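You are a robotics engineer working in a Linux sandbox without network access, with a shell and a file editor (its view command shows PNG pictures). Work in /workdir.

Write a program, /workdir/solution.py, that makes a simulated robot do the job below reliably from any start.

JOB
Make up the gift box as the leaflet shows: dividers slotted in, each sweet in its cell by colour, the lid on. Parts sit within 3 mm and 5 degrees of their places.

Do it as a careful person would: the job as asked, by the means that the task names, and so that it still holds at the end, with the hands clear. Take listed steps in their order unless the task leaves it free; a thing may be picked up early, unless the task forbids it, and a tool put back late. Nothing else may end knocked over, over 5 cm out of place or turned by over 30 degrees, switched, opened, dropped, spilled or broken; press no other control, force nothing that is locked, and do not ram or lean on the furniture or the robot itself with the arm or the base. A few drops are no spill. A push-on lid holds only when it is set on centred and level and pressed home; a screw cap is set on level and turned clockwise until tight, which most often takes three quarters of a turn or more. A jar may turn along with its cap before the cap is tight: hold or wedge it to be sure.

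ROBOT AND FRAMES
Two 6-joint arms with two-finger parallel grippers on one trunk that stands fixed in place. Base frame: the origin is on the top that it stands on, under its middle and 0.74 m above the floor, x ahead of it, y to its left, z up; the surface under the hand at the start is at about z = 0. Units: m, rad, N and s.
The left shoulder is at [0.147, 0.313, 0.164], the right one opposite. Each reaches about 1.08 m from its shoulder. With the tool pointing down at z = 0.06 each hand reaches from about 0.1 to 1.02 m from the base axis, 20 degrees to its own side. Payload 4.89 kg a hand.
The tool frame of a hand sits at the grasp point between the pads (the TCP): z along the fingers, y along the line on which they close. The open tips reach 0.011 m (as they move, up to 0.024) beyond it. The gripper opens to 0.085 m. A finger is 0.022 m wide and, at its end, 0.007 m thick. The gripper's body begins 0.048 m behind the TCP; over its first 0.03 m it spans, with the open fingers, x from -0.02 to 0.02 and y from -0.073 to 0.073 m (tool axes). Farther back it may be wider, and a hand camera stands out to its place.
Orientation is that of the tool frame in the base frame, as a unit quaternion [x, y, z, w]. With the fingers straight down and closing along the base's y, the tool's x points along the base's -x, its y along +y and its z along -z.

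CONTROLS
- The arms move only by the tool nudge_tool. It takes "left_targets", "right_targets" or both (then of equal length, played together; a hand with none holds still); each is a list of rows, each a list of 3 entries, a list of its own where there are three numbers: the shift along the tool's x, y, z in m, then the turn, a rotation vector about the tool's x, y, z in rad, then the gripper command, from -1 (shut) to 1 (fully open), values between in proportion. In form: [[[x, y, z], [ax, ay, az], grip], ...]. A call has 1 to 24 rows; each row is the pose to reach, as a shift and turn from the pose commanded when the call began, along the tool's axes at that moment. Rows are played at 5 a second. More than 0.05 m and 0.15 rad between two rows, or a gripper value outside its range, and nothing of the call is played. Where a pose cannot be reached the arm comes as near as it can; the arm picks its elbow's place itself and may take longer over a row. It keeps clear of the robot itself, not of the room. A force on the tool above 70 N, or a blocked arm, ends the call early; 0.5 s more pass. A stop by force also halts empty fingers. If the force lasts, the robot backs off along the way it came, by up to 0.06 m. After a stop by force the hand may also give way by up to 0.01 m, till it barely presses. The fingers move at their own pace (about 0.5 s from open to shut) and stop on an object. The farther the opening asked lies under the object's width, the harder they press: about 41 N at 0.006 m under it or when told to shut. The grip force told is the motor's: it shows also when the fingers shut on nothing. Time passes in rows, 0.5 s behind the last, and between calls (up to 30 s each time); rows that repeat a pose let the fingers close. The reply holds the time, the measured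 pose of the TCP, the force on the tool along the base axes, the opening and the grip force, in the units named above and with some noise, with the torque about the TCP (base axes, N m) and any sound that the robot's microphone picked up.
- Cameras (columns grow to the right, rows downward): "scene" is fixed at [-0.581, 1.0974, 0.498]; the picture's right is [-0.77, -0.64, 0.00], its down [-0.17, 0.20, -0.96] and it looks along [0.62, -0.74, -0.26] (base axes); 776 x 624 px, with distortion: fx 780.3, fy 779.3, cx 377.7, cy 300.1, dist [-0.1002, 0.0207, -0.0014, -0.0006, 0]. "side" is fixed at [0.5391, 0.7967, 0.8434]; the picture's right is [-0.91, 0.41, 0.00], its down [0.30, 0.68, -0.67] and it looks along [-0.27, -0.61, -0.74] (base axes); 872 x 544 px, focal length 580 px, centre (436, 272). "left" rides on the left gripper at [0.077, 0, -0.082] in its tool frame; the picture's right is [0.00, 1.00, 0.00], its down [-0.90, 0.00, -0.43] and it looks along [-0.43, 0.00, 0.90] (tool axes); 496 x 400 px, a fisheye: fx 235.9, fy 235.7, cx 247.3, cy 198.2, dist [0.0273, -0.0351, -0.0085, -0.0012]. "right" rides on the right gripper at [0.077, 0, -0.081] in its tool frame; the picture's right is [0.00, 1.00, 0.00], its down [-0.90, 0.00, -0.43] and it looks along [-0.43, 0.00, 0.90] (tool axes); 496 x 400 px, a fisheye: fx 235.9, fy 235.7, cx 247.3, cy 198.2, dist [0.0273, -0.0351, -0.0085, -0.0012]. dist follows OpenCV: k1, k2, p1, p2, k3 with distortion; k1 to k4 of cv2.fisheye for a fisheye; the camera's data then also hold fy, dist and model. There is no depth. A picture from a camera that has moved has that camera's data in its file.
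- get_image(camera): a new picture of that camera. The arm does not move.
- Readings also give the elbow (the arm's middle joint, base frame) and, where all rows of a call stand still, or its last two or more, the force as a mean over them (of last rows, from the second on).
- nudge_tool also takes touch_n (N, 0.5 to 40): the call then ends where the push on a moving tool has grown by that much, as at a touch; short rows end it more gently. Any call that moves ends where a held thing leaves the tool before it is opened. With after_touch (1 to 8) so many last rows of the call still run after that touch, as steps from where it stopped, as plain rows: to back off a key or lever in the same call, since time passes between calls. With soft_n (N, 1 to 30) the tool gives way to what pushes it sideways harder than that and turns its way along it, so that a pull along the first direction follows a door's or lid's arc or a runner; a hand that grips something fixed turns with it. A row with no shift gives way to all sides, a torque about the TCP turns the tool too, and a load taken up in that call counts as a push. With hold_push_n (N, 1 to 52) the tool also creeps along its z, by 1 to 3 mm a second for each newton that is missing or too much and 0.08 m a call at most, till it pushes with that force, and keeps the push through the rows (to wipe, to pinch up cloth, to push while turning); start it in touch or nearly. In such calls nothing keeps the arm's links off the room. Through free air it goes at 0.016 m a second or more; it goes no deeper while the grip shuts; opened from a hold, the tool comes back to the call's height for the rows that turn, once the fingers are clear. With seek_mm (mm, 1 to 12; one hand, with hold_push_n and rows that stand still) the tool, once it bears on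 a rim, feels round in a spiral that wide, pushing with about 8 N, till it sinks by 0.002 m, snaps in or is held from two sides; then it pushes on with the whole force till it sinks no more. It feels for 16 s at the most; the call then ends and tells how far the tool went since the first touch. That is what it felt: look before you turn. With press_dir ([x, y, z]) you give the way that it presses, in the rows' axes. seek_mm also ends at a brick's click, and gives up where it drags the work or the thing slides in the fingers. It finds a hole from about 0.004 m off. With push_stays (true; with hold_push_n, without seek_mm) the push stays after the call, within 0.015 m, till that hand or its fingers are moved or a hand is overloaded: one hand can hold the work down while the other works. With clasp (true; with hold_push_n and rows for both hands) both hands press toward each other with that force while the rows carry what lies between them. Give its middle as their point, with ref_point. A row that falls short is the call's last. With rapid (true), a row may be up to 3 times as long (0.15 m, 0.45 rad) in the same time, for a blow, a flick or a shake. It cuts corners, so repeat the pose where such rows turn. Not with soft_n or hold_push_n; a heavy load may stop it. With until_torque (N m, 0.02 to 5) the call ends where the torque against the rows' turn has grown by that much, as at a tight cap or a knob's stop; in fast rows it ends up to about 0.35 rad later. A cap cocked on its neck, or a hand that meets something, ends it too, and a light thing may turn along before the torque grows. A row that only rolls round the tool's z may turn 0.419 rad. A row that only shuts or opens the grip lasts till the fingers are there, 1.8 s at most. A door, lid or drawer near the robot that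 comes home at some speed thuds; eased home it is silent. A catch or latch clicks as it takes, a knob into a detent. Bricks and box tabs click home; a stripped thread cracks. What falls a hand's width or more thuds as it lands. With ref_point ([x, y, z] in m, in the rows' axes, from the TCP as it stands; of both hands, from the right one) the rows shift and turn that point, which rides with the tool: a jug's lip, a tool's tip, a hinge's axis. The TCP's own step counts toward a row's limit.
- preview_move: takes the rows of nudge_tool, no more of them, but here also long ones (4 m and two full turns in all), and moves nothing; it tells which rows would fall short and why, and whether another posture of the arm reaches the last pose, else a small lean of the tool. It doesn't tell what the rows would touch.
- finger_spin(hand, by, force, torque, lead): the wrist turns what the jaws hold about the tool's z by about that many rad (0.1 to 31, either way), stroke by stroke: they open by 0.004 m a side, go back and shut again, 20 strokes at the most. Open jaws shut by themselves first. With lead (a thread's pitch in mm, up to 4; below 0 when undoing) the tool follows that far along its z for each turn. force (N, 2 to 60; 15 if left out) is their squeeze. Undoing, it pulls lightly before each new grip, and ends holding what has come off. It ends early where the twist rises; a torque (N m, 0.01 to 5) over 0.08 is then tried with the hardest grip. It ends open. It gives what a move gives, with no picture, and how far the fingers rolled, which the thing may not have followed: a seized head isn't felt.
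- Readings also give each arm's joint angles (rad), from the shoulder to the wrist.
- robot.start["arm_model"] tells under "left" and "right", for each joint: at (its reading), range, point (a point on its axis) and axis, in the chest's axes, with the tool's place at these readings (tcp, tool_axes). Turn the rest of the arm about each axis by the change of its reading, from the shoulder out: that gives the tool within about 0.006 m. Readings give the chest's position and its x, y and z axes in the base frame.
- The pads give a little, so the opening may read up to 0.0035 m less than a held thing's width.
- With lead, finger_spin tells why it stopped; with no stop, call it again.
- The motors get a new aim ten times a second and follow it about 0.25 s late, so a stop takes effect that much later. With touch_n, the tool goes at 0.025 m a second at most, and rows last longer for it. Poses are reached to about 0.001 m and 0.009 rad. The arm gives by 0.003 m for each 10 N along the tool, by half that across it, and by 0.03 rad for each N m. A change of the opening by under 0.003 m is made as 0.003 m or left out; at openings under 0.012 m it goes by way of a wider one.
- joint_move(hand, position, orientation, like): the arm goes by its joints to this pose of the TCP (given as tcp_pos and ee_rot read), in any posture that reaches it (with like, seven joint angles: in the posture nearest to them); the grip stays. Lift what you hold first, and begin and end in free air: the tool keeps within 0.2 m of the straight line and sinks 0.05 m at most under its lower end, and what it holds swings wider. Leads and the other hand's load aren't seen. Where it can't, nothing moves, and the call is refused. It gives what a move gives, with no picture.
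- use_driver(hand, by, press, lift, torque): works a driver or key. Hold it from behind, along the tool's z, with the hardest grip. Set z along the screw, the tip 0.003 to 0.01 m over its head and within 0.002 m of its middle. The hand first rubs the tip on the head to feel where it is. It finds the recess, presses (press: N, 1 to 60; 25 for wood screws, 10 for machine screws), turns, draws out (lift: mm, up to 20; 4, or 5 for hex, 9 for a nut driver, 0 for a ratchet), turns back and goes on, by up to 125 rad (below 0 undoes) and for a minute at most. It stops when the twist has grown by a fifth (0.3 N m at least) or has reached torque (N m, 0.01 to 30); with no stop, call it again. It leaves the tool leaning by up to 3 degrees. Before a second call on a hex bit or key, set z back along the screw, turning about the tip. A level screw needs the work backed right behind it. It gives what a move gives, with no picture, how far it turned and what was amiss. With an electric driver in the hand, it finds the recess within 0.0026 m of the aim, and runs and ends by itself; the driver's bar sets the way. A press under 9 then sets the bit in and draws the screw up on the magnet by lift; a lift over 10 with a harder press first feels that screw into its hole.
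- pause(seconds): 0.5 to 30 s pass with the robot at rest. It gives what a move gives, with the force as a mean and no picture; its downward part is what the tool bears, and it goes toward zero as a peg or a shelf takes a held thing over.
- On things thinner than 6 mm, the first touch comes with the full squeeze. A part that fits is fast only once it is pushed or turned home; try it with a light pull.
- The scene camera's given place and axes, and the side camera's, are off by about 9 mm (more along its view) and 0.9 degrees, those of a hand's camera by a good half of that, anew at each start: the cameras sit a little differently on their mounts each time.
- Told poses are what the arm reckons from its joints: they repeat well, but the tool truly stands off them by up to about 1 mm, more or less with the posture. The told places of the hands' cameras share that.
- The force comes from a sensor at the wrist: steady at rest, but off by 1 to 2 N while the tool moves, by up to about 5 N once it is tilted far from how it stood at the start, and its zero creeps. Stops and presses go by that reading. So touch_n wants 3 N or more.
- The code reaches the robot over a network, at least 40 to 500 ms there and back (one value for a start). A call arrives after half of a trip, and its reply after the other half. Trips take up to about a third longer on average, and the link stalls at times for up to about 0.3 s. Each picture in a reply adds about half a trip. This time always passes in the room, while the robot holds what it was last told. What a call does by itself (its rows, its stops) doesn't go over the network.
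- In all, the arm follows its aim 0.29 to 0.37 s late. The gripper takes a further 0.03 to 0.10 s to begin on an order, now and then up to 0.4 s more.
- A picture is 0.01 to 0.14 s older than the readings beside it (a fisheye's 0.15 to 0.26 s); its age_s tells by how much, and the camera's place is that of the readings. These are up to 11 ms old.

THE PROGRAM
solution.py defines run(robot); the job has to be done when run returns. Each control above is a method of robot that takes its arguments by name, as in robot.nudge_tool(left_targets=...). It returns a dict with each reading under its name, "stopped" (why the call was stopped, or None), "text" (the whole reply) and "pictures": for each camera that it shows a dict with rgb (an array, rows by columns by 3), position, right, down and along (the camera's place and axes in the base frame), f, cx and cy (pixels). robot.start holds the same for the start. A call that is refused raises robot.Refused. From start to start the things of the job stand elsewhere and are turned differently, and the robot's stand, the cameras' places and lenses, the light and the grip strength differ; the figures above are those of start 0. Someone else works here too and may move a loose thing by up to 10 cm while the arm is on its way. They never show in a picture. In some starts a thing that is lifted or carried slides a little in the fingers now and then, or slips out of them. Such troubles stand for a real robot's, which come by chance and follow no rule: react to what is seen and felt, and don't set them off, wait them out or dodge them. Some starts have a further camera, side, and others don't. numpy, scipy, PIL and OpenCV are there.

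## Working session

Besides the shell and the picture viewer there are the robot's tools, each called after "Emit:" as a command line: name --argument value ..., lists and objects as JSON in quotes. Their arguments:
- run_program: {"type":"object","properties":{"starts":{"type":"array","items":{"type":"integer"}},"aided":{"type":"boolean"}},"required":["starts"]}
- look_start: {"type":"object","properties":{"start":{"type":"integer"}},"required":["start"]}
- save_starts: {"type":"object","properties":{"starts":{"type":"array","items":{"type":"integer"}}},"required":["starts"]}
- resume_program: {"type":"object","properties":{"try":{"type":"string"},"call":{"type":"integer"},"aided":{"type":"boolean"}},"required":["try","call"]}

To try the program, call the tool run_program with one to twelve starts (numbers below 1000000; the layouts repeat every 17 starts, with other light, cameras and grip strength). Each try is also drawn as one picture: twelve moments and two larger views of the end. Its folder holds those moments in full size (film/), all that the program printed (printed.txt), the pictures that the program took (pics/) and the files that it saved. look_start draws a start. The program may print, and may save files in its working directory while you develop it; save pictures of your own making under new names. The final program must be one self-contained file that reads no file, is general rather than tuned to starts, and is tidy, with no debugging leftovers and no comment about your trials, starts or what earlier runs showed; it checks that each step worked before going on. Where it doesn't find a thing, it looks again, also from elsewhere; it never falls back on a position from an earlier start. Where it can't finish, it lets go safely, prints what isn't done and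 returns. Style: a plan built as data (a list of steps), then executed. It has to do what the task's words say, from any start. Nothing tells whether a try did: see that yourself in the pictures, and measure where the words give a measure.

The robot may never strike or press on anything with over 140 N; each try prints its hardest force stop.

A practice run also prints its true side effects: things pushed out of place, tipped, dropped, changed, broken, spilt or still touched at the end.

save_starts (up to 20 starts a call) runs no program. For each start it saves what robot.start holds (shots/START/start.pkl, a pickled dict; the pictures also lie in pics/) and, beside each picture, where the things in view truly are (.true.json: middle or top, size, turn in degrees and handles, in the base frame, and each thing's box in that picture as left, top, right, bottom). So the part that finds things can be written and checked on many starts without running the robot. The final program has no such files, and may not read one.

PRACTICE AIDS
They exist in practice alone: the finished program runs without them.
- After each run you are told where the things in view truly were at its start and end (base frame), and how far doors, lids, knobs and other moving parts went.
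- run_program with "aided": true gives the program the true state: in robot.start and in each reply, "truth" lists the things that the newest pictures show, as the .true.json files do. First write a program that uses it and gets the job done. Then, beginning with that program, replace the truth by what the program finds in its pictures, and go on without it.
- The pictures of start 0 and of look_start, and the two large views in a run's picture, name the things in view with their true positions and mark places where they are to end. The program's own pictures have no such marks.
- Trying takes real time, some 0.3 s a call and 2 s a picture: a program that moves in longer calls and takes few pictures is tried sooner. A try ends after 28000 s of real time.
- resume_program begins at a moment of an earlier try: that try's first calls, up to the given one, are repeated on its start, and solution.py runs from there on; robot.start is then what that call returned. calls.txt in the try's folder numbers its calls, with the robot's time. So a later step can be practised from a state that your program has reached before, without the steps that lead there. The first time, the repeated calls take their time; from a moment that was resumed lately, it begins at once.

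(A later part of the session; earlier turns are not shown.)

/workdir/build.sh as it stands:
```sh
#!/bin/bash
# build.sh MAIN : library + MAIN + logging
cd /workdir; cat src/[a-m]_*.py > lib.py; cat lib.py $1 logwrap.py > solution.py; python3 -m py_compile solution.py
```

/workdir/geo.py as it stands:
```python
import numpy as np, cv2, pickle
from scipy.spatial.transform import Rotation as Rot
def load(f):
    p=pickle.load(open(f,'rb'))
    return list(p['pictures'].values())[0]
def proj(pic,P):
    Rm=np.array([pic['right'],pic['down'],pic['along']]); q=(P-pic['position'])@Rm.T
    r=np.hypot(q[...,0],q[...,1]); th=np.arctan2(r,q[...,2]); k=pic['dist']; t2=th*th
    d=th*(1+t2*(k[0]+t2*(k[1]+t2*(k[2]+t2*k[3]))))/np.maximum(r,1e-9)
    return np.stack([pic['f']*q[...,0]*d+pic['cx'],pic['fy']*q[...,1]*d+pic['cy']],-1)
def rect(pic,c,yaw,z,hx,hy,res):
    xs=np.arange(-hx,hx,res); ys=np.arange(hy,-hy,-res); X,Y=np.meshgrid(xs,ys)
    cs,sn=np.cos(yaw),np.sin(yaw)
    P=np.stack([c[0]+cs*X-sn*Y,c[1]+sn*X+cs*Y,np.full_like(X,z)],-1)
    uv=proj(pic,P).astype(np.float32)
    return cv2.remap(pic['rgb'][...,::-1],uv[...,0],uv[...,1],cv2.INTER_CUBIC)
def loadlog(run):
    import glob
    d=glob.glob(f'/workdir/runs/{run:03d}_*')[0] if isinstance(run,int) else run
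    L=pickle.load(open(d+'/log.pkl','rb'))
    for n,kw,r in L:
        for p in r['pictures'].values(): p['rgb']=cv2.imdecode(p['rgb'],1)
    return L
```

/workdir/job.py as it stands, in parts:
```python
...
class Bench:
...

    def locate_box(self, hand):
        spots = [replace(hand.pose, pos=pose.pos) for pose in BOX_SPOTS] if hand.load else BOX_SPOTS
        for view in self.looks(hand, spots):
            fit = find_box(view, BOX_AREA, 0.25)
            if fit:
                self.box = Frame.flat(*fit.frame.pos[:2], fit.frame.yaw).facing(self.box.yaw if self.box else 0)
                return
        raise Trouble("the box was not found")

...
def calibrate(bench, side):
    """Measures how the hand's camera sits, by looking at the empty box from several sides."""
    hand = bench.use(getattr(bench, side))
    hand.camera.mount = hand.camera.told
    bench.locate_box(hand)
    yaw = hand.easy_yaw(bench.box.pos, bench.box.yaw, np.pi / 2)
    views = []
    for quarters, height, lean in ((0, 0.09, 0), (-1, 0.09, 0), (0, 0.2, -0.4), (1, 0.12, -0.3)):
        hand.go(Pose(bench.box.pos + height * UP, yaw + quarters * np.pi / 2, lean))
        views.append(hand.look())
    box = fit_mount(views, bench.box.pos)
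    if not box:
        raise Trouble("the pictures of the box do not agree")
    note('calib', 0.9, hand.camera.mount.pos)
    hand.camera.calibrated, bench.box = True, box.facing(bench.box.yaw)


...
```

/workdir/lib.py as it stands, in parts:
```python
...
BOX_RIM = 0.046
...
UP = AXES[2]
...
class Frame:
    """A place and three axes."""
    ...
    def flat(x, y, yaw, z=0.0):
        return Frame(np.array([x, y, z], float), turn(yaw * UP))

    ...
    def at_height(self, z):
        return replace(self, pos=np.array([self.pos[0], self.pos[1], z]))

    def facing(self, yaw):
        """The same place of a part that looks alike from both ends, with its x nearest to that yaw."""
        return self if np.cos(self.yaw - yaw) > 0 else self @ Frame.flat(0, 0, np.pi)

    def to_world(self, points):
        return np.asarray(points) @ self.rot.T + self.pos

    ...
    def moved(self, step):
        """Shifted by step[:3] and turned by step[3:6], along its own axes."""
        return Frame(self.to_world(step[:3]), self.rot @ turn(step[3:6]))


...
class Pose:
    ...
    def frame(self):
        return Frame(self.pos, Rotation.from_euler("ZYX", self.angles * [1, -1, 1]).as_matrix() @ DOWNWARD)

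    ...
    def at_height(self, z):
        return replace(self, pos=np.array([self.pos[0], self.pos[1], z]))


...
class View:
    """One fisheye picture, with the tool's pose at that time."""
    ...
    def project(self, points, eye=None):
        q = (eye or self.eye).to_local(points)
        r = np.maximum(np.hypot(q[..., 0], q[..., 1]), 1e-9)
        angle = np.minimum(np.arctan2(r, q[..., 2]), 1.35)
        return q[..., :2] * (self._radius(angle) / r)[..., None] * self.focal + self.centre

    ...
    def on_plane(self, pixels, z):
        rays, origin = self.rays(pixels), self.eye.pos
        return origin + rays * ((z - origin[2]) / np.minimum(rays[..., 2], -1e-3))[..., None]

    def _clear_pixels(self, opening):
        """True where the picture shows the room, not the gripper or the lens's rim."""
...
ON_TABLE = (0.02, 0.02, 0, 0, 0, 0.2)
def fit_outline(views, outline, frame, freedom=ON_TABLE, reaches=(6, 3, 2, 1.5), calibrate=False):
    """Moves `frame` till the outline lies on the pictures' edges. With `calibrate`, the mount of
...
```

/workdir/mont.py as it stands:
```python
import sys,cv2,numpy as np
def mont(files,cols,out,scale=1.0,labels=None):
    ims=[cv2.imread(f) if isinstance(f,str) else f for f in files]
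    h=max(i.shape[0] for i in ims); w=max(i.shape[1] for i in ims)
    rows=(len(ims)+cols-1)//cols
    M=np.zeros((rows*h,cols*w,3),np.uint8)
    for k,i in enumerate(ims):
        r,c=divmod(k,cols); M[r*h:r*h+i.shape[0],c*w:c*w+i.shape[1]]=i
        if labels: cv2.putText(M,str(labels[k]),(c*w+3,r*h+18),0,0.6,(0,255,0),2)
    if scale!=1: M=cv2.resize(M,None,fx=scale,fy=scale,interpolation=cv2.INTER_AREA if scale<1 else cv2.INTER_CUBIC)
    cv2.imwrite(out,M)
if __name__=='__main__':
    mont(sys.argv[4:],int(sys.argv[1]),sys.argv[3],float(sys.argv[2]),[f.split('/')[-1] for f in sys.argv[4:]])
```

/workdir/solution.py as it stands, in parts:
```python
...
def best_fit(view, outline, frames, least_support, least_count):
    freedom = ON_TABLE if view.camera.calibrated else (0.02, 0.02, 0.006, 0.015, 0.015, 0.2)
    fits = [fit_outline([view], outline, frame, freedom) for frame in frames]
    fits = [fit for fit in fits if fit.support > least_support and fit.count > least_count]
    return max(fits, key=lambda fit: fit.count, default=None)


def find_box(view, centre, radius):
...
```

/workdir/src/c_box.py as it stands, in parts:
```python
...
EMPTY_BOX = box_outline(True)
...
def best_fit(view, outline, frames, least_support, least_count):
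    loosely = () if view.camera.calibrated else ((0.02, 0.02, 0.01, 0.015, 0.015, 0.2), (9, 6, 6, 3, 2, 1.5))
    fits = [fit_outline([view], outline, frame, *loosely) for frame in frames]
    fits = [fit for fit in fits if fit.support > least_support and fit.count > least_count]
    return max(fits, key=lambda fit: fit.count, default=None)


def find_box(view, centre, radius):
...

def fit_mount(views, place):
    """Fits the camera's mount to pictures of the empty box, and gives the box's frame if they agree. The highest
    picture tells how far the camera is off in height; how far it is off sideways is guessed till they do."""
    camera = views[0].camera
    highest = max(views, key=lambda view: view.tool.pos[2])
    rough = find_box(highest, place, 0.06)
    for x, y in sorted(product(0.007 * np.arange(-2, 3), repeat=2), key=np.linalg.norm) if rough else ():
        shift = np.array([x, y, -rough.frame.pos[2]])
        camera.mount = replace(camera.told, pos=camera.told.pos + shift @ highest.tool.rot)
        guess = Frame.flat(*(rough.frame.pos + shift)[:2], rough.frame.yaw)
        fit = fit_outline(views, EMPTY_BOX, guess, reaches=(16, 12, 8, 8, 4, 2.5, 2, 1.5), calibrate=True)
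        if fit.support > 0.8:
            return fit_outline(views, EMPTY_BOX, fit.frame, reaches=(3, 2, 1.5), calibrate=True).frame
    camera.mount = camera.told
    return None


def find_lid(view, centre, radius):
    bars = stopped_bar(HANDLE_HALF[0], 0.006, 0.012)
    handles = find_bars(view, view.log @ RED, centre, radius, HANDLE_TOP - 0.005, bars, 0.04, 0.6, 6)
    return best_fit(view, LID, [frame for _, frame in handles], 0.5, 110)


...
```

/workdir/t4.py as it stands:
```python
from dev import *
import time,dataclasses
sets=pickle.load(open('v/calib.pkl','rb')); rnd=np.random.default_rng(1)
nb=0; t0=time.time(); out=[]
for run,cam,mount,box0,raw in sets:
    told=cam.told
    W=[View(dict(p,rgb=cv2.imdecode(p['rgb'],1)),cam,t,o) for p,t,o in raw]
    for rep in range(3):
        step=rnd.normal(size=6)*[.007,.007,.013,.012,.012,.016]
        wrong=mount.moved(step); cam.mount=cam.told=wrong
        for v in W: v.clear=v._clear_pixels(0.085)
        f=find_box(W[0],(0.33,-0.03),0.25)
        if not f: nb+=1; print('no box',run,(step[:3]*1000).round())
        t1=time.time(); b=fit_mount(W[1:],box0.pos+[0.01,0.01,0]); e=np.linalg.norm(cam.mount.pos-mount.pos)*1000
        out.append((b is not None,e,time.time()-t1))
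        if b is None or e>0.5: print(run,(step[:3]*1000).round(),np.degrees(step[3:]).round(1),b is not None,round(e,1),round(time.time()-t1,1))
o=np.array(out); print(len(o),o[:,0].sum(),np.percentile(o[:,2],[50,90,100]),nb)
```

```bash
cd /workdir && python3 - <<'EOF'
s=open('src/c_box.py').read()
s=s.replace('''    loosely = () if view.camera.calibrated else ((0.02, 0.02, 0.01, 0.015, 0.015, 0.2), (9, 6, 6, 3, 2, 1.5))
    fits = [fit_outline([view], outline, frame, *loosely) for frame in frames]
''','''    freedom = ON_TABLE
    if not view.camera.calibrated:
        freedom = (0.02, 0.02, 0.008, 0.015, 0.015, 0.2)
        frames = [frame.at_height(z) for frame in frames for z in (0, 0.016, -0.016)]
    fits = [fit_outline([view], outline, frame, freedom) for frame in frames]
''')
open('src/c_box.py','w').write(s)
EOF
cat src/[a-m]_*.py > lib.py
sed -i 's/if b is None or e>0.5: print(run,/if b is None or e>0.5: cam.mount=wrong; r=find_box(W[3],box0.pos,0.06); print(r and (round(r.frame.pos[2]*1000),round(r.support,2)),run,/' t4.py; python3 t4.py
```

```text
(-11, 0.76) runs/021_start1 [  2.   5. -21.] [ 0.2  0.8 -0.3] False 22.1 4.7
(-1, 0.77) runs/021_start13 [ 11. -11. -32.] [ 0.4  1.8 -0.9] False 35.4 6.1
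(-5, 0.76) runs/021_start14 [ -8.   1. -28.] [-0.   0.6 -0.2] False 29.0 5.7
None runs/021_start2 [ 4. -7. 24.] [ 1.4 -0.7  0.3] False 25.2 1.1
(-2, 0.8) runs/021_start4 [ -4.   2. -32.] [ 2.1 -0.5 -0.7] False 32.3 5.4
(1, 0.87) runs/021_start7 [  3.  11. -30.] [ 0.2 -0.8  0.5] False 31.9 4.7
(-12, 0.97) runs/021_start9 [ -3.  14. -21.] [0.4 0.6 0.3] False 25.2 4.7
(-4, 0.75) runs/021_start9 [  8.  -7. -30.] [ 0.5 -0.8 -0.3] False 31.6 5.9
None runs/022_start103 [-11.  11.  30.] [-0.5  0.   1.3] False 33.6 5.3
(2, 0.73) runs/023_start10 [ -7.   1. -40.] [-0.2 -0.2 -1.3] False 40.7 4.9
(4, 0.8) runs/023_start10 [-6.  5. 25.] [0.3 0.2 1.7] False 25.8 6.3
None runs/023_start11 [ 5.  3. 22.] [ 0.5 -0.2 -0.6] False 23.1 0.8
(-8, 0.98) runs/023_start11 [ -2.  12. -24.] [-0.3  0.7 -0.8] False 27.3 4.6
(11, 1.0) runs/023_start11 [ 0.  8. -9.] [-1.  -1.2 -1.5] True 0.5 0.9
(-18, 0.94) runs/023_start6 [-16.  14. -14.] [1.2 1.1 0.3] False 25.8 4.8
123 109.0 [0.73892999 3.89515185 5.75474715] 0
```

```bash
cd /workdir && python3 - <<'EOF'
s=open('src/c_box.py').read()
old=s[s.index("def fit_mount("):s.index("def find_lid(view")]
new='''def fit_mount(views, overview, rough):
    """Fits the camera's mount to pictures of the empty box, from one guess after the other till they agree.
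    Gives the box's frame, which the picture `overview` showed to be about `rough`."""
    camera = overview.camera
    middle = overview.project(rough.to_world(BOX_RIM * UP))
    for steps in sorted(product(range(-2, 3), repeat=3), key=np.linalg.norm)[:81]:
        camera.mount = camera.told.moved([*(np.array([0.007, 0.007, 0.012]) * steps), 0, 0, 0])
        guess = Frame.flat(*overview.on_plane(middle, BOX_RIM)[:2], rough.yaw)
        fit = fit_outline(views, EMPTY_BOX, guess, reaches=(16, 12, 8, 8, 4, 2.5, 2, 1.5), calibrate=True)
        if fit.support > 0.8:
            return fit_outline(views, EMPTY_BOX, fit.frame, reaches=(3, 2, 1.5), calibrate=True).frame
    camera.mount = camera.told
    return None


'''
s=s.replace(old,new); open('src/c_box.py','w').write(s)
s=open('job.py').read()
s=s.replace('''    hand.camera.mount = hand.camera.told
    bench.locate_box(hand)
''','''    overview, rough = bench.locate_box(hand)
''').replace("box = fit_mount(views, bench.box.pos)","box = fit_mount(views, overview, rough)")
s=s.replace('''.facing(self.box.yaw if self.box else 0)
                return
''','''.facing(self.box.yaw if self.box else 0)
                return view, fit.frame
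''')
s=s.replace('''    def locate_box(self, hand):
''','''    def locate_box(self, hand):
        """Looks for the box from high up. Gives the picture that shows it, and its frame as fitted there."""
''')
open('job.py','w').write(s)
EOF
cat src/[a-m]_*.py > lib.py
cat > t4.py <<'EOF'
from dev import *
import time,dataclasses
sets=pickle.load(open('v/calib.pkl','rb')); rnd=np.random.default_rng(1)
nb=0; t0=time.time(); out=[]
for run,cam,mount,box0,raw in sets:
    told=cam.told
    W=[View(dict(p,rgb=cv2.imdecode(p['rgb'],1)),cam,t,o) for p,t,o in raw]
    for rep in range(3):
        step=rnd.normal(size=6)*[.007,.007,.013,.012,.012,.016]
        wrong=mount.moved(step); cam.mount=cam.told=wrong
        for v in W: v.clear=v._clear_pixels(0.085)
        f=find_box(W[0],(0.33,-0.03),0.25)
        if not f: nb+=1; print('no box',run,(step[:3]*1000).round()); continue
        t1=time.time(); b=fit_mount(W[1:],W[0],f.frame); e=np.linalg.norm(cam.mount.pos-mount.pos)*1000
        out.append((b is not None,e,time.time()-t1))
        if b is None or e>0.5: print(run,round(f.frame.pos[2]*1000),round(f.support,2),(step[:3]*1000).round(),np.degrees(step[3:]).round(1),b is not None,round(e,1),round(time.time()-t1,1))
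o=np.array(out); print(len(o),o[:,0].sum(),np.percentile(o[:,2],[50,90,100]),nb)
EOF
python3 t4.py
```

```text
runs/021_start14 26 1.0 [ -8.   1. -28.] [-0.   0.6 -0.2] True 0.7 0.3
runs/021_start4 -8 0.74 [ -4.   2. -32.] [ 2.1 -0.5 -0.7] False 32.3 14.5
runs/021_start9 -9 0.78 [  8.  -7. -30.] [ 0.5 -0.8 -0.3] False 31.6 15.7
runs/023_start10 0 0.74 [ -7.   1. -40.] [-0.2 -0.2 -1.3] False 40.7 13.7
runs/023_start6 3 1.0 [-25. -14.  -7.] [ 0.2 -0.4 -0.8] False 29.3 16.2
123 119.0 [ 0.27681041  0.97273154 16.17413568] 0
```

```bash
cd /workdir && for s in 2002 2003 2004 2005 2006 2007 2008 2009 2010; do echo "== $s"; cat runs/027_start$s/printed.txt | cut -c1-200; tail -1 runs/027_start$s/calls.txt; done; cat ev.py; cat src/d_sweets.py src/e_tumbled.py
```

```text
== 2002
put the white sweet in row 2, cell 3: the white sweet is not where it was seen
The gift box is made up.
782 1274.1 s nudge_tool
== 2003
The gift box is made up.
752 1060.2 s nudge_tool
== 2004
put the yellow sweet in row 2, cell 2: the yellow sweet is not where it was seen
The gift box is made up.
853 1254.2 s nudge_tool
== 2005
put the purple sweet in row 1, cell 3: it has slipped out of the left hand
The gift box is made up.
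865 1378.7 s nudge_tool
== 2006
look at the box with the left hand: the pictures of the box do not agree
The gift box is made up.
752 1064.1 s nudge_tool
== 2007
put the green sweet in row 1, cell 2: it has slipped out of the left hand
  while recovering: it has slipped out of the left hand
The gift box is made up.
964 1571.5 s nudge_tool
== 2008
put the white sweet in row 2, cell 1: the white sweet is not where it was seen
put the lid on: the lid is not where it was seen
The gift box is made up.
828 1289.3 s nudge_tool
== 2009
put the lid on: it has slipped out of the right hand
The gift box is made up.
866 1165.5 s nudge_tool
== 2010
put the pink sweet in row 3, cell 3: the pink sweet is not where it was seen
put the lid on: it has slipped out of the right hand
The gift box is made up.
815 1143.1 s nudge_tool
import sys, pickle, glob, numpy as np, collections
def wrap(a,p): return (a+p/2)%p-p/2
LEAF={(-1,1):'pink',(0,1):'green',(1,1):'purple',(-1,0):'white',(0,0):'yellow',(1,0):'white',(-1,-1):'purple',(0,-1):'green',(1,-1):'pink'}
def judge(things):
    """things: list of (name, middle, turn)"""
    box=[t for t in things if 'wooden gift box' in t[0]][0]
    a=np.radians(box[2]); R=np.array([[np.cos(a),-np.sin(a)],[np.sin(a),np.cos(a)]])
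    out=collections.defaultdict(list); bad=[]; cells={}
    for n,m,t in things:
        l=(np.array(m[:2])-box[1][:2])@R*1000; z=m[2]*1000; d=t-box[2]
        if 'long div' in n: e=np.linalg.norm([l[0],abs(l[1])-31,z-18]); r=wrap(d,180); k='div'
        elif 'short div' in n: e=np.linalg.norm([abs(l[0])-35,l[1],z-18]); r=wrap(d-90,180); k='div'
        elif 'mochi' in n:
            c=np.clip(np.rint(l/[70,62]),-1,1); e=np.linalg.norm([*(l-c*[70,62]),z-22]); r=0; k='sweet'
            cells[tuple(int(v) for v in c)]=n.split()[0]
        elif 'clear lid' in n: e=np.linalg.norm([*l,z-56]); r=wrap(d,180); k='lid'
        else: continue
        out[k].append(e)
        if e>3 or abs(r)>5: bad.append((n,l.round(1),z,r))
    if cells!=LEAF: bad.append(cells)
    return ' '.join(f'{k}[{len(v)}] {max(v):.1f}' for k,v in out.items())+(' OK' if not bad and [len(out[k]) for k in ('div','sweet','lid')]==[4,9,1] else f' BAD {bad}')
if __name__=='__main__':
  for d in sys.argv[1:]:
    log=pickle.load(open(d+'/log.pkl','rb'))
    best=None
    for i,(n,kw,r) in enumerate(log):
        if n=='get_image' and r.get('truth'): best=(i,r['truth'])
    th=[(t['name'],np.array(t['centre']),t['yaw']) for t in best[1] if 'centre' in t]
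    try: print(d, best[0], len(log), judge(th))
    except Exception as e: print(d,'??',e, best[1][:1])


# Each sweet has a dot on its top. Per colour, in log colour: the dot against the dough,
# and the dough's red and blue against its green. Brightness counts little, as shadows change it.
SWEET_LOOKS = {"pink": ((0.06, 0.34, -0.42), (0.44, 0.06)),
               "green": ((0.0, -0.43, 0.0), (-0.18, -0.74)),
               "purple": ((0.08, 0.36, -0.11), (0.33, 0.41)),
               "white": ((0.41, -0.46, -0.53), (0.03, -0.07)),
               "yellow": ((-0.32, -0.04, 0.14), (0.17, -1.08))}
SHADE_PROOF = np.float32(np.eye(3) - 0.25)
CHROMA = np.float32([[1, 0], [-1, -1], [0, 1]])


@dataclass(eq=False)
class Sweet:
    colour: str
    top: np.ndarray
    contrast: float


def off_tint(chroma, tint):
    """How far a colour is from the tint, which may be paler or deeper."""
    depth = np.clip(chroma @ tint / np.dot(tint, tint), 0.4, 1.35)
    return np.linalg.norm(chroma - depth[..., None] * tint, axis=-1)


def ring_of(image, radius):
    angles = np.arange(8) * np.pi / 4
    return np.array([np.roll(image, (round(radius * np.sin(a)), round(radius * np.cos(a))), (0, 1)) for a in angles])


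def dot_middle(view, rough, way):
    flat, _ = view.from_above(Frame.flat(*rough[:2], 0, rough[2]), 0.0065, 0.00025, view.log)
    ticks = (np.arange(len(flat)) - len(flat) // 2) * 0.00025
    x, y = np.meshgrid(ticks, ticks)
    level, reach = flat @ SHADE_PROOF @ way, np.hypot(x, y)
    low, high = np.median(level[reach > 0.006]), np.median(level[reach < 0.002])
    weight = np.clip(3 * (level - low) / max(high - low, 0.05) - 1, 0, 1) * (reach < 0.006) + 1e-6
    return rough + np.array([(weight * x).sum(), (weight * y).sum(), 0]) / weight.sum()


def find_sweets(view, centre, radius, z):
    """The upright sweets whose tops are at about height z, the clearest first."""
    plane = Frame.flat(*centre[:2], 0, z)
    flat, seen = view.from_above(plane, radius + 0.015, 0.001, view.log)
    flat = cv2.blur(flat, (3, 3)) @ SHADE_PROOF
    seen = cv2.erode(seen.astype(np.uint8), np.ones((11, 11))) > 0
    near = ring_of(flat, 7)
    dough = np.median(near, 0)
    chroma = dough @ CHROMA
    even = np.sort(np.linalg.norm(ring_of(flat, 12) @ CHROMA - chroma, axis=-1), 0)[4] < 0.25
    found = []
    for colour, (mark, tint) in SWEET_LOOKS.items():
        way = np.float32(mark / np.dot(mark, mark))
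        contrast = flat @ way - (near @ way).max(0)
        peaks = (contrast > 0.3) & (contrast == cv2.dilate(contrast, np.ones((11, 11))))
        tinted = off_tint(chroma, tint) < max(0.14, 0.18 * np.linalg.norm(tint))
        for row, col in np.argwhere(peaks & seen & even & tinted):
            change = flat[row, col] - dough[row, col]
            rough = plane.to_world([(col - len(flat) // 2) * 0.001, (row - len(flat) // 2) * 0.001, 0])
            if change @ way > 0.8 * np.linalg.norm(change) * np.linalg.norm(way) and apart(rough, centre) < radius:
                found.append(Sweet(colour, dot_middle(view, rough, way), contrast[row, col]))
    sweets = []
    for sweet in sorted(found, key=lambda sweet: -sweet.contrast):
        if all(apart(sweet.top, other.top) > 0.03 for other in sweets):
            sweets.append(sweet)
    return sweets


# ---------------------------------------------------------------- sweets that have fallen

def sweet_surface():
    """Points on a sweet about its middle, their normals, and whether they lie on its cup."""
    profile = np.array([(0, 0), (8, 0), (16, 0), (18, 6), (20, 12), (19.5, 18), (17, 23.5), (12, 28), (5, 30.5)]) / 1000
    samples = []
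    for low, high in zip(profile, profile[1:]):
        (radius, z), (dr, dz) = (low + high) / 2, (high - low) / np.linalg.norm(high - low)
        for angle in np.linspace(0, 2 * np.pi, round(radius / 0.001), endpoint=False):
            samples.append([*(radius * heading(angle) + (z - SWEET_HEIGHT / 2) * UP),
                            *(dz * heading(angle) - dr * UP), z < 0.012])
    samples = np.array(samples)
    return samples[:, :3], samples[:, 3:6], samples[:, 6] > 0


SWEET_POINTS, SWEET_NORMALS, ON_CUP = sweet_surface()


@dataclass
class Tumbled:
    middle: np.ndarray
    axis: np.ndarray
    score: float

    @property
    def tilt(self):
        return np.arccos(np.clip(self.axis[2], -1, 1))


def sweet_map(view, colour):
    """Per pixel: how much it looks like this dough, like a cup and like this dot, then its colour."""
    mark, tint = SWEET_LOOKS[colour]
    log = cv2.GaussianBlur(view.log, (0, 0), 0.7)
    chroma, light = log @ CHROMA, log[..., 1] - np.median(log[..., 1][view.clear])
    dough = np.exp(-(off_tint(chroma, tint) / 0.2) ** 2)
    if colour == "white":
        dough *= np.clip((light + 0.3) / 0.3, 0, 1)
    cup = np.exp(-(off_tint(chroma, (0.12, -0.12)) / 0.22) ** 2) * np.clip((-0.1 - light) / 0.3, 0, 1)
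    level = log @ SHADE_PROOF @ np.float32(mark / np.dot(mark, mark))
    dot = np.clip(cv2.morphologyEx(level, cv2.MORPH_TOPHAT, np.ones((13, 13))), 0, 1)
    return (np.dstack([dough, cup, dot, log]) * view.clear[..., None]).astype(np.float32)


def sweet_scores(views, maps, middles, axes):
    """How well sweets at these places, with these axes, would explain the pictures."""
    first = np.cross(axes, [0.6, 0.8, 0.01])
    first /= np.linalg.norm(first, axis=1, keepdims=True)
    turns = np.stack([first, np.cross(axes, first), axes], 1)
    points, normals = middles[:, None] + SWEET_POINTS @ turns, SWEET_NORMALS @ turns
    total = 0
    for view, image in zip(views, maps):
        def at(spots):
            pixels = view.project(spots).astype(np.float32)
            u, v = np.clip(np.rint(pixels).astype(int), 0, np.array(image.shape[1::-1]) - 1).transpose(2, 0, 1)
            return image[v, u]

        sight = view.eye.pos - middles
        sight /= np.linalg.norm(sight, axis=1, keepdims=True)
        facing = (normals * sight[:, None]).sum(2)
        inner, outer = at(points - 0.0015 * normals), at(points + 0.0025 * normals)
        match = np.where(ON_CUP, inner[..., 1], inner[..., 0])
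        contrast = match * np.tanh(np.linalg.norm(inner[..., 3:] - outer[..., 3:], axis=2) / 0.4)
        front, rim = np.maximum(facing, 0), np.maximum(0.35 - np.abs(facing), 0)
        dot = at((middles + SWEET_HEIGHT / 2 * axes)[:, None])[:, 0, 2]
        total = total + (0.5 * (front * match).sum(1) / front.sum(1) + 0.5 * (rim * contrast).sum(1) / rim.sum(1)
                         + 0.15 * (dot - 0.4) * np.clip(3 * (axes * sight).sum(1), 0, 1))
    return total / len(views)


def find_tumbled(views, colour, centre, radius):
    """The sweets of this colour, however they lie, from pictures taken from several sides."""
    random = np.random.default_rng(0)
    maps = [sweet_map(view, colour) for view in views]
    heights, blobs = np.arange(0.016, 0.06, 0.007), []
    for z in heights:
        plane = Frame.flat(*centre[:2], 0, z)
        flats = [view.from_above(plane, radius, CELL_SIZE, image[..., 0] + 0.7 * image[..., 1])[0]
                 for view, image in zip(views, maps)]
        blobs.append(np.mean([cv2.blur(flat, (15, 15)) - 0.7 * cv2.blur(flat, (35, 35)) for flat in flats], 0))
    blob, found = np.max(blobs, 0), []
    peaks = np.argwhere((blob > 0.15) & (blob == cv2.dilate(blob, np.ones((13, 13)))))
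    for row, col in sorted(peaks, key=lambda peak: -blob[tuple(peak)])[:10]:
        x, y = centre[:2] + (np.array([col, row]) - len(blob) // 2) * CELL_SIZE
        z = heights[np.argmax([layer[row, col] for layer in blobs])]
        guesses = np.c_[random.normal([x, y, z], [0.004, 0.004, 0.007], (800, 3)), random.normal(size=(800, 3))]
        for _ in range(9):
            guesses[:, 3:] /= np.linalg.norm(guesses[:, 3:], axis=1, keepdims=True)
            guesses[:, 2] = np.maximum(guesses[:, 2], SWEET_HEIGHT / 2)
            scores = sweet_scores(views, maps, guesses[:, :3], guesses[:, 3:])
            best = guesses[np.argsort(-scores)[:25]]
            spread = 1.5 * np.cov(best.T) + np.diag([1e-7] * 3 + [1e-3] * 3)
            guesses = random.multivariate_normal(best.mean(0), spread, 250)
        middle, axis = best.mean(0).reshape(2, 3)
        found.append(Tumbled(middle, axis / np.linalg.norm(axis), scores.max()))
    return sorted(found, key=lambda sweet: -sweet.score)
```

```bash
cd /workdir && ./build.sh job.py
```

```text
(no output)
```

Emit:
run_program --starts '[2001,2005,2007,2004]'

```text
start 2001: the program ran to its end; ended at 1253 s after 876 calls; force stops 0; side effects: none; picture: runs/030_start2001/film.png
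truly, at the start (base frame, m): wooden gift box middle [0.345, -0.125, 0.023], turned 175.0 degrees; long divider middle [0.215, -0.398, 0.02], turned -96.0 degrees; short divider middle [0.283, -0.406, 0.02], turned -96.0 degrees; long divider middle [0.249, -0.402, 0.02], turned -96.0 degrees; short divider middle [0.316, -0.409, 0.02], turned -96.0 degrees; pink mochi sweet middle [0.396, 0.228, 0.02], turned -80.0 degrees; green mochi sweet middle [0.31, 0.287, 0.02], turned -43.0 degrees; purple mochi sweet middle [0.264, 0.128, 0.02], turned -6.0 degrees; white mochi sweet middle [0.323, 0.214, 0.02], turned 31.0 degrees; yellow mochi sweet middle [0.237, 0.274, 0.02], turned 68.0 degrees; white mochi sweet middle [0.41, 0.155, 0.02], turned 105.0 degrees; purple mochi sweet middle [0.337, 0.142, 0.02], turned 142.0 degrees; green mochi sweet middle [0.251, 0.201, 0.02], turned 179.0 degrees; pink mochi sweet middle [0.383, 0.301, 0.02], turned -144.0 degrees; clear lid middle [0.512, -0.418, 0.016], turned -61.0 degrees; gift box leaflet middle [0.594, -0.005, 0.133], turned -94.0 degrees
truly, at the end (base frame, m): wooden gift box middle [0.346, -0.124, 0.023], turned 176.0 degrees; long divider middle [0.348, -0.093, 0.018], turned -5.0 degrees; short divider middle [0.311, -0.121, 0.018], turned -94.0 degrees; long divider middle [0.344, -0.155, 0.018], turned 176.0 degrees; short divider middle [0.381, -0.127, 0.018], turned 86.0 degrees; pink mochi sweet middle [0.281, -0.057, 0.022], turned -127.0 degrees; green mochi sweet middle [0.341, -0.186, 0.022], turned -98.0 degrees; purple mochi sweet middle [0.272, -0.181, 0.022], turned -105.0 degrees; white mochi sweet middle [0.416, -0.13, 0.022], turned -10.0 degrees; yellow mochi sweet middle [0.346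, -0.124, 0.022], turned 34.0 degrees; white mochi sweet middle [0.276, -0.119, 0.022], turned 70.0 degrees; purple mochi sweet middle [0.421, -0.069, 0.022], turned -146.0 degrees; green mochi sweet middle [0.35, -0.063, 0.022], turned -112.0 degrees; pink mochi sweet middle [0.412, -0.191, 0.022], turned 159.0 degrees; clear lid middle [0.345, -0.124, 0.056], turned -4.0 degrees; divider holder middle [0.266, -0.404, 0.009], turned -96.0 degrees
put the white sweet in row 2, cell 1: it has slipped out of the left hand
The gift box is made up.

start 2005: the program ran to its end; ended at 1302 s after 817 calls; force stops 0; side effects: none; picture: runs/030_start2005/film.png
truly, at the start (base frame, m): wooden gift box middle [0.289, -0.004, 0.023], turned -169.0 degrees; long divider middle [0.193, -0.279, 0.02], turned -73.0 degrees; short divider middle [0.258, -0.26, 0.02], turned -73.0 degrees; long divider middle [0.225, -0.269, 0.02], turned -73.0 degrees; short divider middle [0.291, -0.25, 0.02], turned -73.0 degrees; pink mochi sweet middle [0.416, 0.32, 0.02], turned -97.0 degrees; green mochi sweet middle [0.351, 0.402, 0.02], turned -60.0 degrees; purple mochi sweet middle [0.26, 0.263, 0.02], turned -23.0 degrees; white mochi sweet middle [0.342, 0.328, 0.02], turned 14.0 degrees; yellow mochi sweet middle [0.277, 0.41, 0.02], turned 51.0 degrees; white mochi sweet middle [0.407, 0.246, 0.02], turned 88.0 degrees; purple mochi sweet middle [0.334, 0.255, 0.02], turned 125.0 degrees; green mochi sweet middle [0.269, 0.337, 0.02], turned 162.0 degrees; pink mochi sweet middle [0.424, 0.393, 0.02], turned -161.0 degrees; clear lid middle [0.539, -0.372, 0.016], turned 109.0 degrees; gift box leaflet middle [0.614, 0.092, 0.133], turned -91.0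 degrees
truly, at the end (base frame, m): wooden gift box middle [0.289, -0.004, 0.023], turned -168.0 degrees; long divider middle [0.282, 0.026, 0.018], turned -168.0 degrees; short divider middle [0.323, 0.003, 0.018], turned 102.0 degrees; long divider middle [0.295, -0.034, 0.018], turned -168.0 degrees; short divider middle [0.255, -0.011, 0.018], turned 102.0 degrees; pink mochi sweet middle [0.207, 0.041, 0.022], turned 141.0 degrees; green mochi sweet middle [0.276, 0.057, 0.022], turned -122.0 degrees; purple mochi sweet middle [0.234, -0.079, 0.022], turned -132.0 degrees; white mochi sweet middle [0.357, 0.011, 0.022], turned -33.0 degrees; yellow mochi sweet middle [0.289, -0.004, 0.022], turned -14.0 degrees; white mochi sweet middle [0.221, -0.019, 0.022], turned -21.0 degrees; purple mochi sweet middle [0.344, 0.072, 0.022], turned 94.0 degrees; green mochi sweet middle [0.303, -0.066, 0.022], turned 126.0 degrees; pink mochi sweet middle [0.37, -0.05, 0.022], turned 144.0 degrees; clear lid middle [0.289, -0.005, 0.056], turned -168.0 degrees; sweets tray middle [0.342, 0.328, 0.006], turned -97.0 degrees
put the yellow sweet in row 2, cell 2: it has slipped out of the left hand
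The gift box is made up.

start 2007: the program ran to its end; ended at 2036 s after 1371 calls; force stops 0; side effects: none; picture: runs/030_start2007/film.png
truly, at the start (base frame, m): wooden gift box middle [0.362, 0.014, 0.023], turned -4.0 degrees; long divider middle [0.156, -0.214, 0.02], turned -127.0 degrees; short divider middle [0.21, -0.254, 0.02], turned -127.0 degrees; long divider middle [0.183, -0.234, 0.02], turned -127.0 degrees; short divider middle [0.238, -0.275, 0.02], turned -127.0 degrees; pink mochi sweet middle [0.36, 0.325, 0.02], turned -89.0 degrees; green mochi sweet middle [0.285, 0.398, 0.02], turned -52.0 degrees; purple mochi sweet middle [0.212, 0.25, 0.02], turned -15.0 degrees; white mochi sweet middle [0.286, 0.324, 0.02], turned 22.0 degrees; yellow mochi sweet middle [0.211, 0.398, 0.02], turned 59.0 degrees; white mochi sweet middle [0.36, 0.251, 0.02], turned 96.0 degrees; purple mochi sweet middle [0.286, 0.25, 0.02], turned 133.0 degrees; green mochi sweet middle [0.212, 0.324, 0.02], turned 170.0 degrees; pink mochi sweet middle [0.359, 0.399, 0.02], turned -153.0 degrees; clear lid middle [0.462, -0.342, 0.016], turned 122.0 degrees; gift box leaflet middle [0.61, 0.184, 0.133], turned -87.0 degrees
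truly, at the end (base frame, m): wooden gift box middle [0.361, 0.013, 0.023], turned -2.0 degrees; long divider middle [0.36, -0.018, 0.018], turned 178.0 degrees; short divider middle [0.396, 0.012, 0.018], turned -92.0 degrees; long divider middle [0.363, 0.044, 0.018], turned 178.0 degrees; short divider middle [0.327, 0.015, 0.018], turned -92.0 degrees; pink mochi sweet middle [0.294, 0.078, 0.022], turned -48.0 degrees; green mochi sweet middle [0.295, 0.403, 0.02], turned -49.0 degrees; purple mochi sweet middle [0.212, 0.25, 0.02], turned -15.0 degrees; white mochi sweet middle [0.286, 0.325, 0.02], turned 22.0 degrees; yellow mochi sweet middle [0.211, 0.398, 0.02], turned 59.0 degrees; white mochi sweet middle [0.339, 0.287, 0.02], turned 87.0 degrees; purple mochi sweet middle [0.286, 0.251, 0.02], turned 133.0 degrees; green mochi sweet middle [0.212, 0.324, 0.02], turned 170.0 degrees; pink mochi sweet middle [0.359, 0.399, 0.02], turned -153.0 degrees; clear lid middle [0.462, -0.342, 0.016], turned 122.0 degrees; sweets tray middle [0.286, 0.325, 0.006], turned -89.0 degrees
put the green sweet in row 1, cell 2: something is in the sweet's way
put the green sweet in row 1, cell 2: the sweet can't be taken from straight above
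put the green sweet in row 1, cell 2: the sweet can't be taken from straight above
put the green sweet in row 1, cell 2: the sweet can't be taken from straight above
put the green sweet in row 1, cell 2: the sweet can't be taken from straight above
put the green sweet in row 1, cell 2: the sweet can't be taken from straight above
put the green sweet in row 1, cell 2: the sweet can't be taken from straight above
put the green sweet in row 1, cell 2: the sweet can't be taken from straight above
put the green sweet in row 1, cell 2: the sweet can't be taken from straight above
put the green sweet in row 1, cell 2: the sweet can't be taken from straight above
Not done: put the green sweet in row 1, cell 2; put the purple sweet in row 1, cell 3; put the white sweet in row 2, cell 1; put the yellow sweet in row 2, cell 2; put the white sweet in row 2, cell 3; put the purple sweet in row 3, cell 1; put the green sweet in row 3, cell 2; put the pink sweet in row 3, cell 3; check the pink sweet in row 1, cell 1; check the green sweet in row 1, cell 2; check the purple sweet in row 1, cell 3; check the white sweet in row 2, cell 1; check the yellow sweet in row 2, cell 2; check the white sweet in row 2, cell 3; check the purple sweet in row 3, cell 1; check the green sweet in row 3, cell 2; check the pink sweet in row 3, cell 3; put the lid on

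start 2004: the program ran to its end; ended at 1527 s after 1046 calls; force stops 0; side effects: none; picture: runs/030_start2004/film.png
truly, at the start (base frame, m): wooden gift box middle [0.33, 0.005, 0.023], turned -98.0 degrees; long divider middle [0.197, -0.277, 0.02], turned -113.0 degrees; short divider middle [0.259, -0.304, 0.02], turned -113.0 degrees; long divider middle [0.228, -0.291, 0.02], turned -113.0 degrees; short divider middle [0.29, -0.318, 0.02], turned -113.0 degrees; pink mochi sweet middle [0.363, 0.329, 0.02], turned -88.0 degrees; green mochi sweet middle [0.286, 0.399, 0.02], turned -51.0 degrees; purple mochi sweet middle [0.218, 0.248, 0.02], turned -14.0 degrees; white mochi sweet middle [0.289, 0.325, 0.02], turned 23.0 degrees; yellow mochi sweet middle [0.212, 0.396, 0.02], turned 60.0 degrees; white mochi sweet middle [0.366, 0.255, 0.02], turned 97.0 degrees; purple mochi sweet middle [0.292, 0.252, 0.02], turned 134.0 degrees; green mochi sweet middle [0.215, 0.322, 0.02], turned 171.0 degrees; pink mochi sweet middle [0.36, 0.403, 0.02], turned -152.0 degrees; clear lid middle [0.471, -0.295, 0.016], turned -81.0 degrees; gift box leaflet middle [0.582, 0.084, 0.133], turned -92.0 degrees
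truly, at the end (base frame, m): 
put the yellow sweet in row 2, cell 2: it has slipped out of the left hand
  while recovering: it has slipped out of the left hand
put the white sweet in row 2, cell 3: it has slipped out of the left hand
  while recovering: it has slipped out of the left hand
put the purple sweet in row 3, cell 1: it has slipped out of the left hand
put the purple sweet in row 3, cell 1: the purple sweet is not where it was seen
The gift box is made up.
```

```bash
cd /workdir && for s in 2001 2005 2004; do echo "== $s"; grep -B12 -A3 TROUBLE runs/030_start$s/notes.txt | cut -c1-130 | head -70; done
```

```text
== 2001
447 pinch 37.519 38.900 2.300 False
449 pinch 37.363 38.900 2.600 True
454 track 0.882 0.870 [0.1,-0.8,0.] 0.001
469 down [0.8,-0.9,-1.4] 2.480 0.039 2.400
473 track 0.977 0.931 [0.093,0.207,0.] -0.001
473 in cell purple 1 1 [1.1,-0.7,0.] 1.015
473 STEP put the white sweet in row 2, cell 1
476 sweet white 0 [0.304,-0.033,0.] 1.104
478 sweet white 0 [0.045,-0.001,0.] 1.139
480 pinch 38.300 38.400 0.300 True
482 pinch 37.519 38.400 1.700 True
487 track 0.939 0.868 [-0.4,0.9,0.] 0.000
496 TROUBLE it has slipped out of the left hand
541 STEP put the white sweet in row 2, cell 1
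543 track 0.962 0.923 [-0.182,-0.004,0.] 0.000
545 track 1.000 1.000 [0.088,0.164,0.] -0.000
== 2005
435 STEP put the white sweet in row 2, cell 1
438 sweet white 0 [0.038,-0.317,0.] 1.204
440 sweet white 0 [0.065,0.086,0.] 1.288
442 pinch 38.300 39.600 2.100 True
448 track 0.858 0.712 [-0.5,0.7,0.] 0.000
462 down [0.384,-0.263,0.] 3.250 0.040 2.900
466 track 0.934 0.863 [0.089,0.007,0.] -0.000
466 in cell white -1 0 [0.7,0.,0.] 1.056
466 STEP put the yellow sweet in row 2, cell 2
474 sweet yellow -0.300 [0.347,0.112,0.] 1.734
476 sweet yellow -0.300 [-0.041,0.423,0.] 1.778
478 pinch 38.300 39.600 2.300 True
479 TROUBLE it has slipped out of the left hand
485 STEP put the yellow sweet in row 2, cell 2
501 sweet yellow -0.300 [1.,0.5,0.] 1.755
503 sweet yellow -0.300 [0.005,0.454,0.] 1.761
== 2004
485 in cell white -1 0 [0.5,0.1,0.] 1.081
485 STEP put the yellow sweet in row 2, cell 2
497 sweet yellow -0.500 [0.066,-0.03,0.] 1.520
499 sweet yellow -0.500 [-0.055,-0.078,0.] 1.591
503 pinch 38.300 39.200 1.100 True
505 pinch 37.769 39.200 3.000 True
523 down [-0.1,-0.2,-1.6] 2.570 0.039 3.100
528 sweet yellow 0 [-0.458,0.267,0.] 1.682
530 sweet yellow 0 [-0.15,-0.152,0.] 1.625
532 pinch 38.300 38.900 0.100 True
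534 pinch 37.456 38.900 1.600 True
539 track 1.000 1.000 [-0.349,-0.238,0.] -0.002
540 TROUBLE it has slipped out of the left hand
558 STEP put the yellow sweet in row 2, cell 2
560 track 1.000 1.000 [0.445,0.249,0.] 0.000
562 track 0.996 0.994 [-0.269,0.268,0.] -0.001
--
579 sweet yellow 0 [-0.218,-0.344,0.] 1.647
581 pinch 38.300 39.200 1.300 True
583 pinch 37.831 39.200 1.600 True
588 track 1.000 1.000 [0.146,0.107,0.] -0.000
604 down [-0.3,-0.2,-1.1] 2.410 0.039 2.000
608 track 1.000 1.000 [-0.125,0.036,0.] -0.001
608 in cell yellow 0 0 [0.4,0.472,0.] 1.677
608 STEP put the white sweet in row 2, cell 3
615 sweet white -0.300 [-0.2,0.8,0.] 1.021
617 sweet white -0.300 [0.356,-0.318,0.] 0.977
619 pinch 38.300 38.900 0.100 True
621 pinch 37.456 38.300 1.700 True
622 TROUBLE it has slipped out of the left hand
634 STEP put the white sweet in row 2, cell 3
646 sweet white 0 [-0.386,0.149,0.] 1.067
648 sweet white 0 [0.094,0.149,0.] 1.013
--
688 drag True True [0.4,-0.4,-0.9] 1.690 [-1.4,-0.2,-0.]
692 track 1.000 1.000 [-0.042,0.159,0.] -0.000
692 in cell white 1 0 [0.127,-0.327,0.] 1.167
692 STEP put the purple sweet in row 3, cell 1
700 sweet purple -0.300 [0.5,-0.7,0.] 1.123
702 sweet purple -0.300 [0.093,0.085,0.] 1.119
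704 pinch 38.300 39.700 1.900 True
724 down [0.6,-0.6,-1.9] 1.790 0.040 2.200
729 sweet purple 0 [1.3,-0.8,0.] 0.963
731 sweet purple 0 [-0.5,0.3,0.] 0.913
733 pinch 38.300 39.200 1.600 True
738 track 0.859 0.827 [0.6,0.2,0.] 0.000
747 TROUBLE it has slipped out of the left hand
791 STEP put the purple sweet in row 3, cell 1
793 track 1.000 1.000 [-0.21,-0.139,0.] 0.000
795 track 0.966 0.918 [-0.091,-0.09,0.] -0.002
798 track 0.992 0.989 [0.407,-0.013,0.] -0.000
810 TROUBLE the purple sweet is not where it was seen
816 STEP put the purple sweet in row 3, cell 1
818 track 1.000 1.000 [-0.054,0.394,0.] 0.002
820 track 0.955 0.894 [-0.5,-0.5,0.] -0.001
```

```bash
cd /workdir && sed -n '/STEP put the green/,$p' runs/030_start2007/notes.txt | head -50 | cut -c1-130; cat calls.py j.py pics.py
```

```text
399 STEP put the green sweet in row 1, cell 2
406 sweet green -0.300 [0.6,1.,0.] 1.030
408 sweet green -0.300 [-0.085,-0.098,0.] 1.036
410 pinch 38.300 38.800 1.500 True
412 pinch 37.894 38.800 0.200 True
414 pinch 37.081 38.800 3.000 True
420 TROUBLE something is in the sweet's way
462 STEP put the green sweet in row 1, cell 2
478 sweet green -0.300 [0.7,0.8,0.] 1.054
480 sweet green -0.300 [0.024,0.221,0.] 1.019
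482 pinch 38.300 38.800 0.700 True
484 pinch 37.644 38.800 1.800 True
503 down [1.1,-0.5,-1.7] 1.330 0.039 2.000
512 sweet green -0.300 [0.8,0.,0.] 1.050
514 sweet green -0.300 [0.066,-0.184,0.] 1.026
516 pinch 38.300 38.800 0.300 True
518 pinch 37.519 38.800 1.900 True
519 TROUBLE the sweet can't be taken from straight above
562 STEP put the green sweet in row 1, cell 2
578 sweet green -0.300 [0.4,0.9,0.] 1.044
580 sweet green -0.300 [0.027,0.095,0.] 1.021
582 pinch 38.300 38.400 0.300 True
584 pinch 37.519 38.400 1.700 True
603 down [0.6,0.1,-2.6] 2.330 0.038 2.300
612 sweet green -0.300 [0.5,0.2,0.] 1.044
614 sweet green -0.300 [0.054,0.042,0.] 1.024
616 pinch 38.300 38.400 0.100 True
618 pinch 37.456 38.400 1.400 True
620 pinch 37.019 38.400 1.500 True
622 pinch 36.613 38.400 3.600 True
623 TROUBLE the sweet can't be taken from straight above
665 STEP put the green sweet in row 1, cell 2
681 sweet green -0.300 [-0.6,1.,0.] 1.018
683 sweet green -0.300 [0.115,0.148,0.] 1.013
685 pinch 38.300 38.400 0.900 True
687 pinch 37.706 38.400 2.000 True
706 down [0.1,-0.2,-2.4] 1.520 0.038 2.600
715 sweet green -0.300 [0.008,0.163,0.] 1.048
717 sweet green -0.300 [0.089,-0.28,0.] 1.028
719 pinch 38.300 38.400 0.900 True
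721 pinch 37.706 38.400 1.800 True
722 TROUBLE the sweet can't be taken from straight above
765 STEP put the green sweet in row 1, cell 2
781 sweet green -0.300 [-0.9,0.6,0.] 1.040
783 sweet green -0.300 [-0.083,-0.068,0.] 1.054
785 pinch 38.300 38.400 0.700 True
787 pinch 37.644 38.400 2.200 True
805 down [0.7,0.5,-1.8] 2.000 0.038 1.600
814 sweet green -0.300 [0.6,0.6,0.] 1.045
816 sweet green -0.300 [-0.102,0.039,0.] 1.017
import sys
from dev import *
np.set_printoptions(precision=1,suppress=True,linewidth=200)
L=loadlog(sys.argv[1]); side=sys.argv[4]; p=[np.array(r[side+"_tcp_pos"])*1000 for n,kw,r in L[:int(sys.argv[2])+1] if side+"_tcp_pos" in r][-1]
for i in range(int(sys.argv[2]),int(sys.argv[3])+1):
    n,kw,r=L[i]
    if n=='get_image': 
        if r.get('truth'):
            t=min(r['truth'],key=lambda t:np.linalg.norm(np.array(t['centre'])-p/1000+0.02*UP)); print(i,'img',t['name'][:12],t['centre'],t['yaw'],t['tilt'],t['foot_top_z'])
        continue
    if n=='preview_move': print(i,'preview',r['text'][:150]); continue
    p=np.array(r[side+'_tcp_pos'])*1000; P=Pose.of(toolof(r,side),0); rows=kw.get(side+'_targets',[])
    print(i,n[:5],len(rows),'g%.4f'%((rows[-1][2]+1)*0.0425) if rows else '',p,'yaw %.2f lean %.2f'%(P.yaw,P.lean),r[side+'_wrist_force'],r[side+'_width'],r[side+'_grip_force'],(r['stopped'] or '')[:60],r.get('sound',''),[k for k in r if 'sound' in k or 'hear' in k])
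import sys
from dev import *
np.set_printoptions(precision=2,suppress=True,linewidth=200)
L=loadlog(sys.argv[1]); side=sys.argv[4] if len(sys.argv)>4 else 'right'
for i in range(int(sys.argv[2]),int(sys.argv[3])+1):
    n,kw,r=L[i]
    if n=='get_image': continue
    if n=='preview_move': print(i,'preview',len(kw[side+'_targets']),r['text'][:330].replace('\n',' ')); continue
    P=Pose.of(toolof(r,side),0); t=[l for l in r['text'].split('\n') if ':' not in l[:26] or 'short' in l or 'note' in l]
    print(i,n[:5],np.rint(P.pos*1000),P.angles,np.array(r[side+'_joint angles']),(r['stopped'] or '')[:80],' '.join(t)[:260])
import sys
from geo import *; from mont import mont
def pics(run):
    L=loadlog(run); return [(i,list(r['pictures'].values())[0]['rgb'][...,::-1].copy()) for i,(n,kw,r) in enumerate(L) if n=='get_image']
if __name__=='__main__':
    run=int(sys.argv[1]) if sys.argv[1].isdigit() else sys.argv[1]
    P=pics(run); print([i for i,_ in P])
    sel=eval('P['+sys.argv[2]+']') if ':' in sys.argv[2] else [p for p in P if p[0] in eval('['+sys.argv[2]+']')]
    mont([p[1] for p in sel],int(sys.argv[3]) if len(sys.argv)>3 else 4,sys.argv[5] if len(sys.argv)>5 else 'v/a.png',float(sys.argv[4]) if len(sys.argv)>4 else 1,[p[0] for p in sel])
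```

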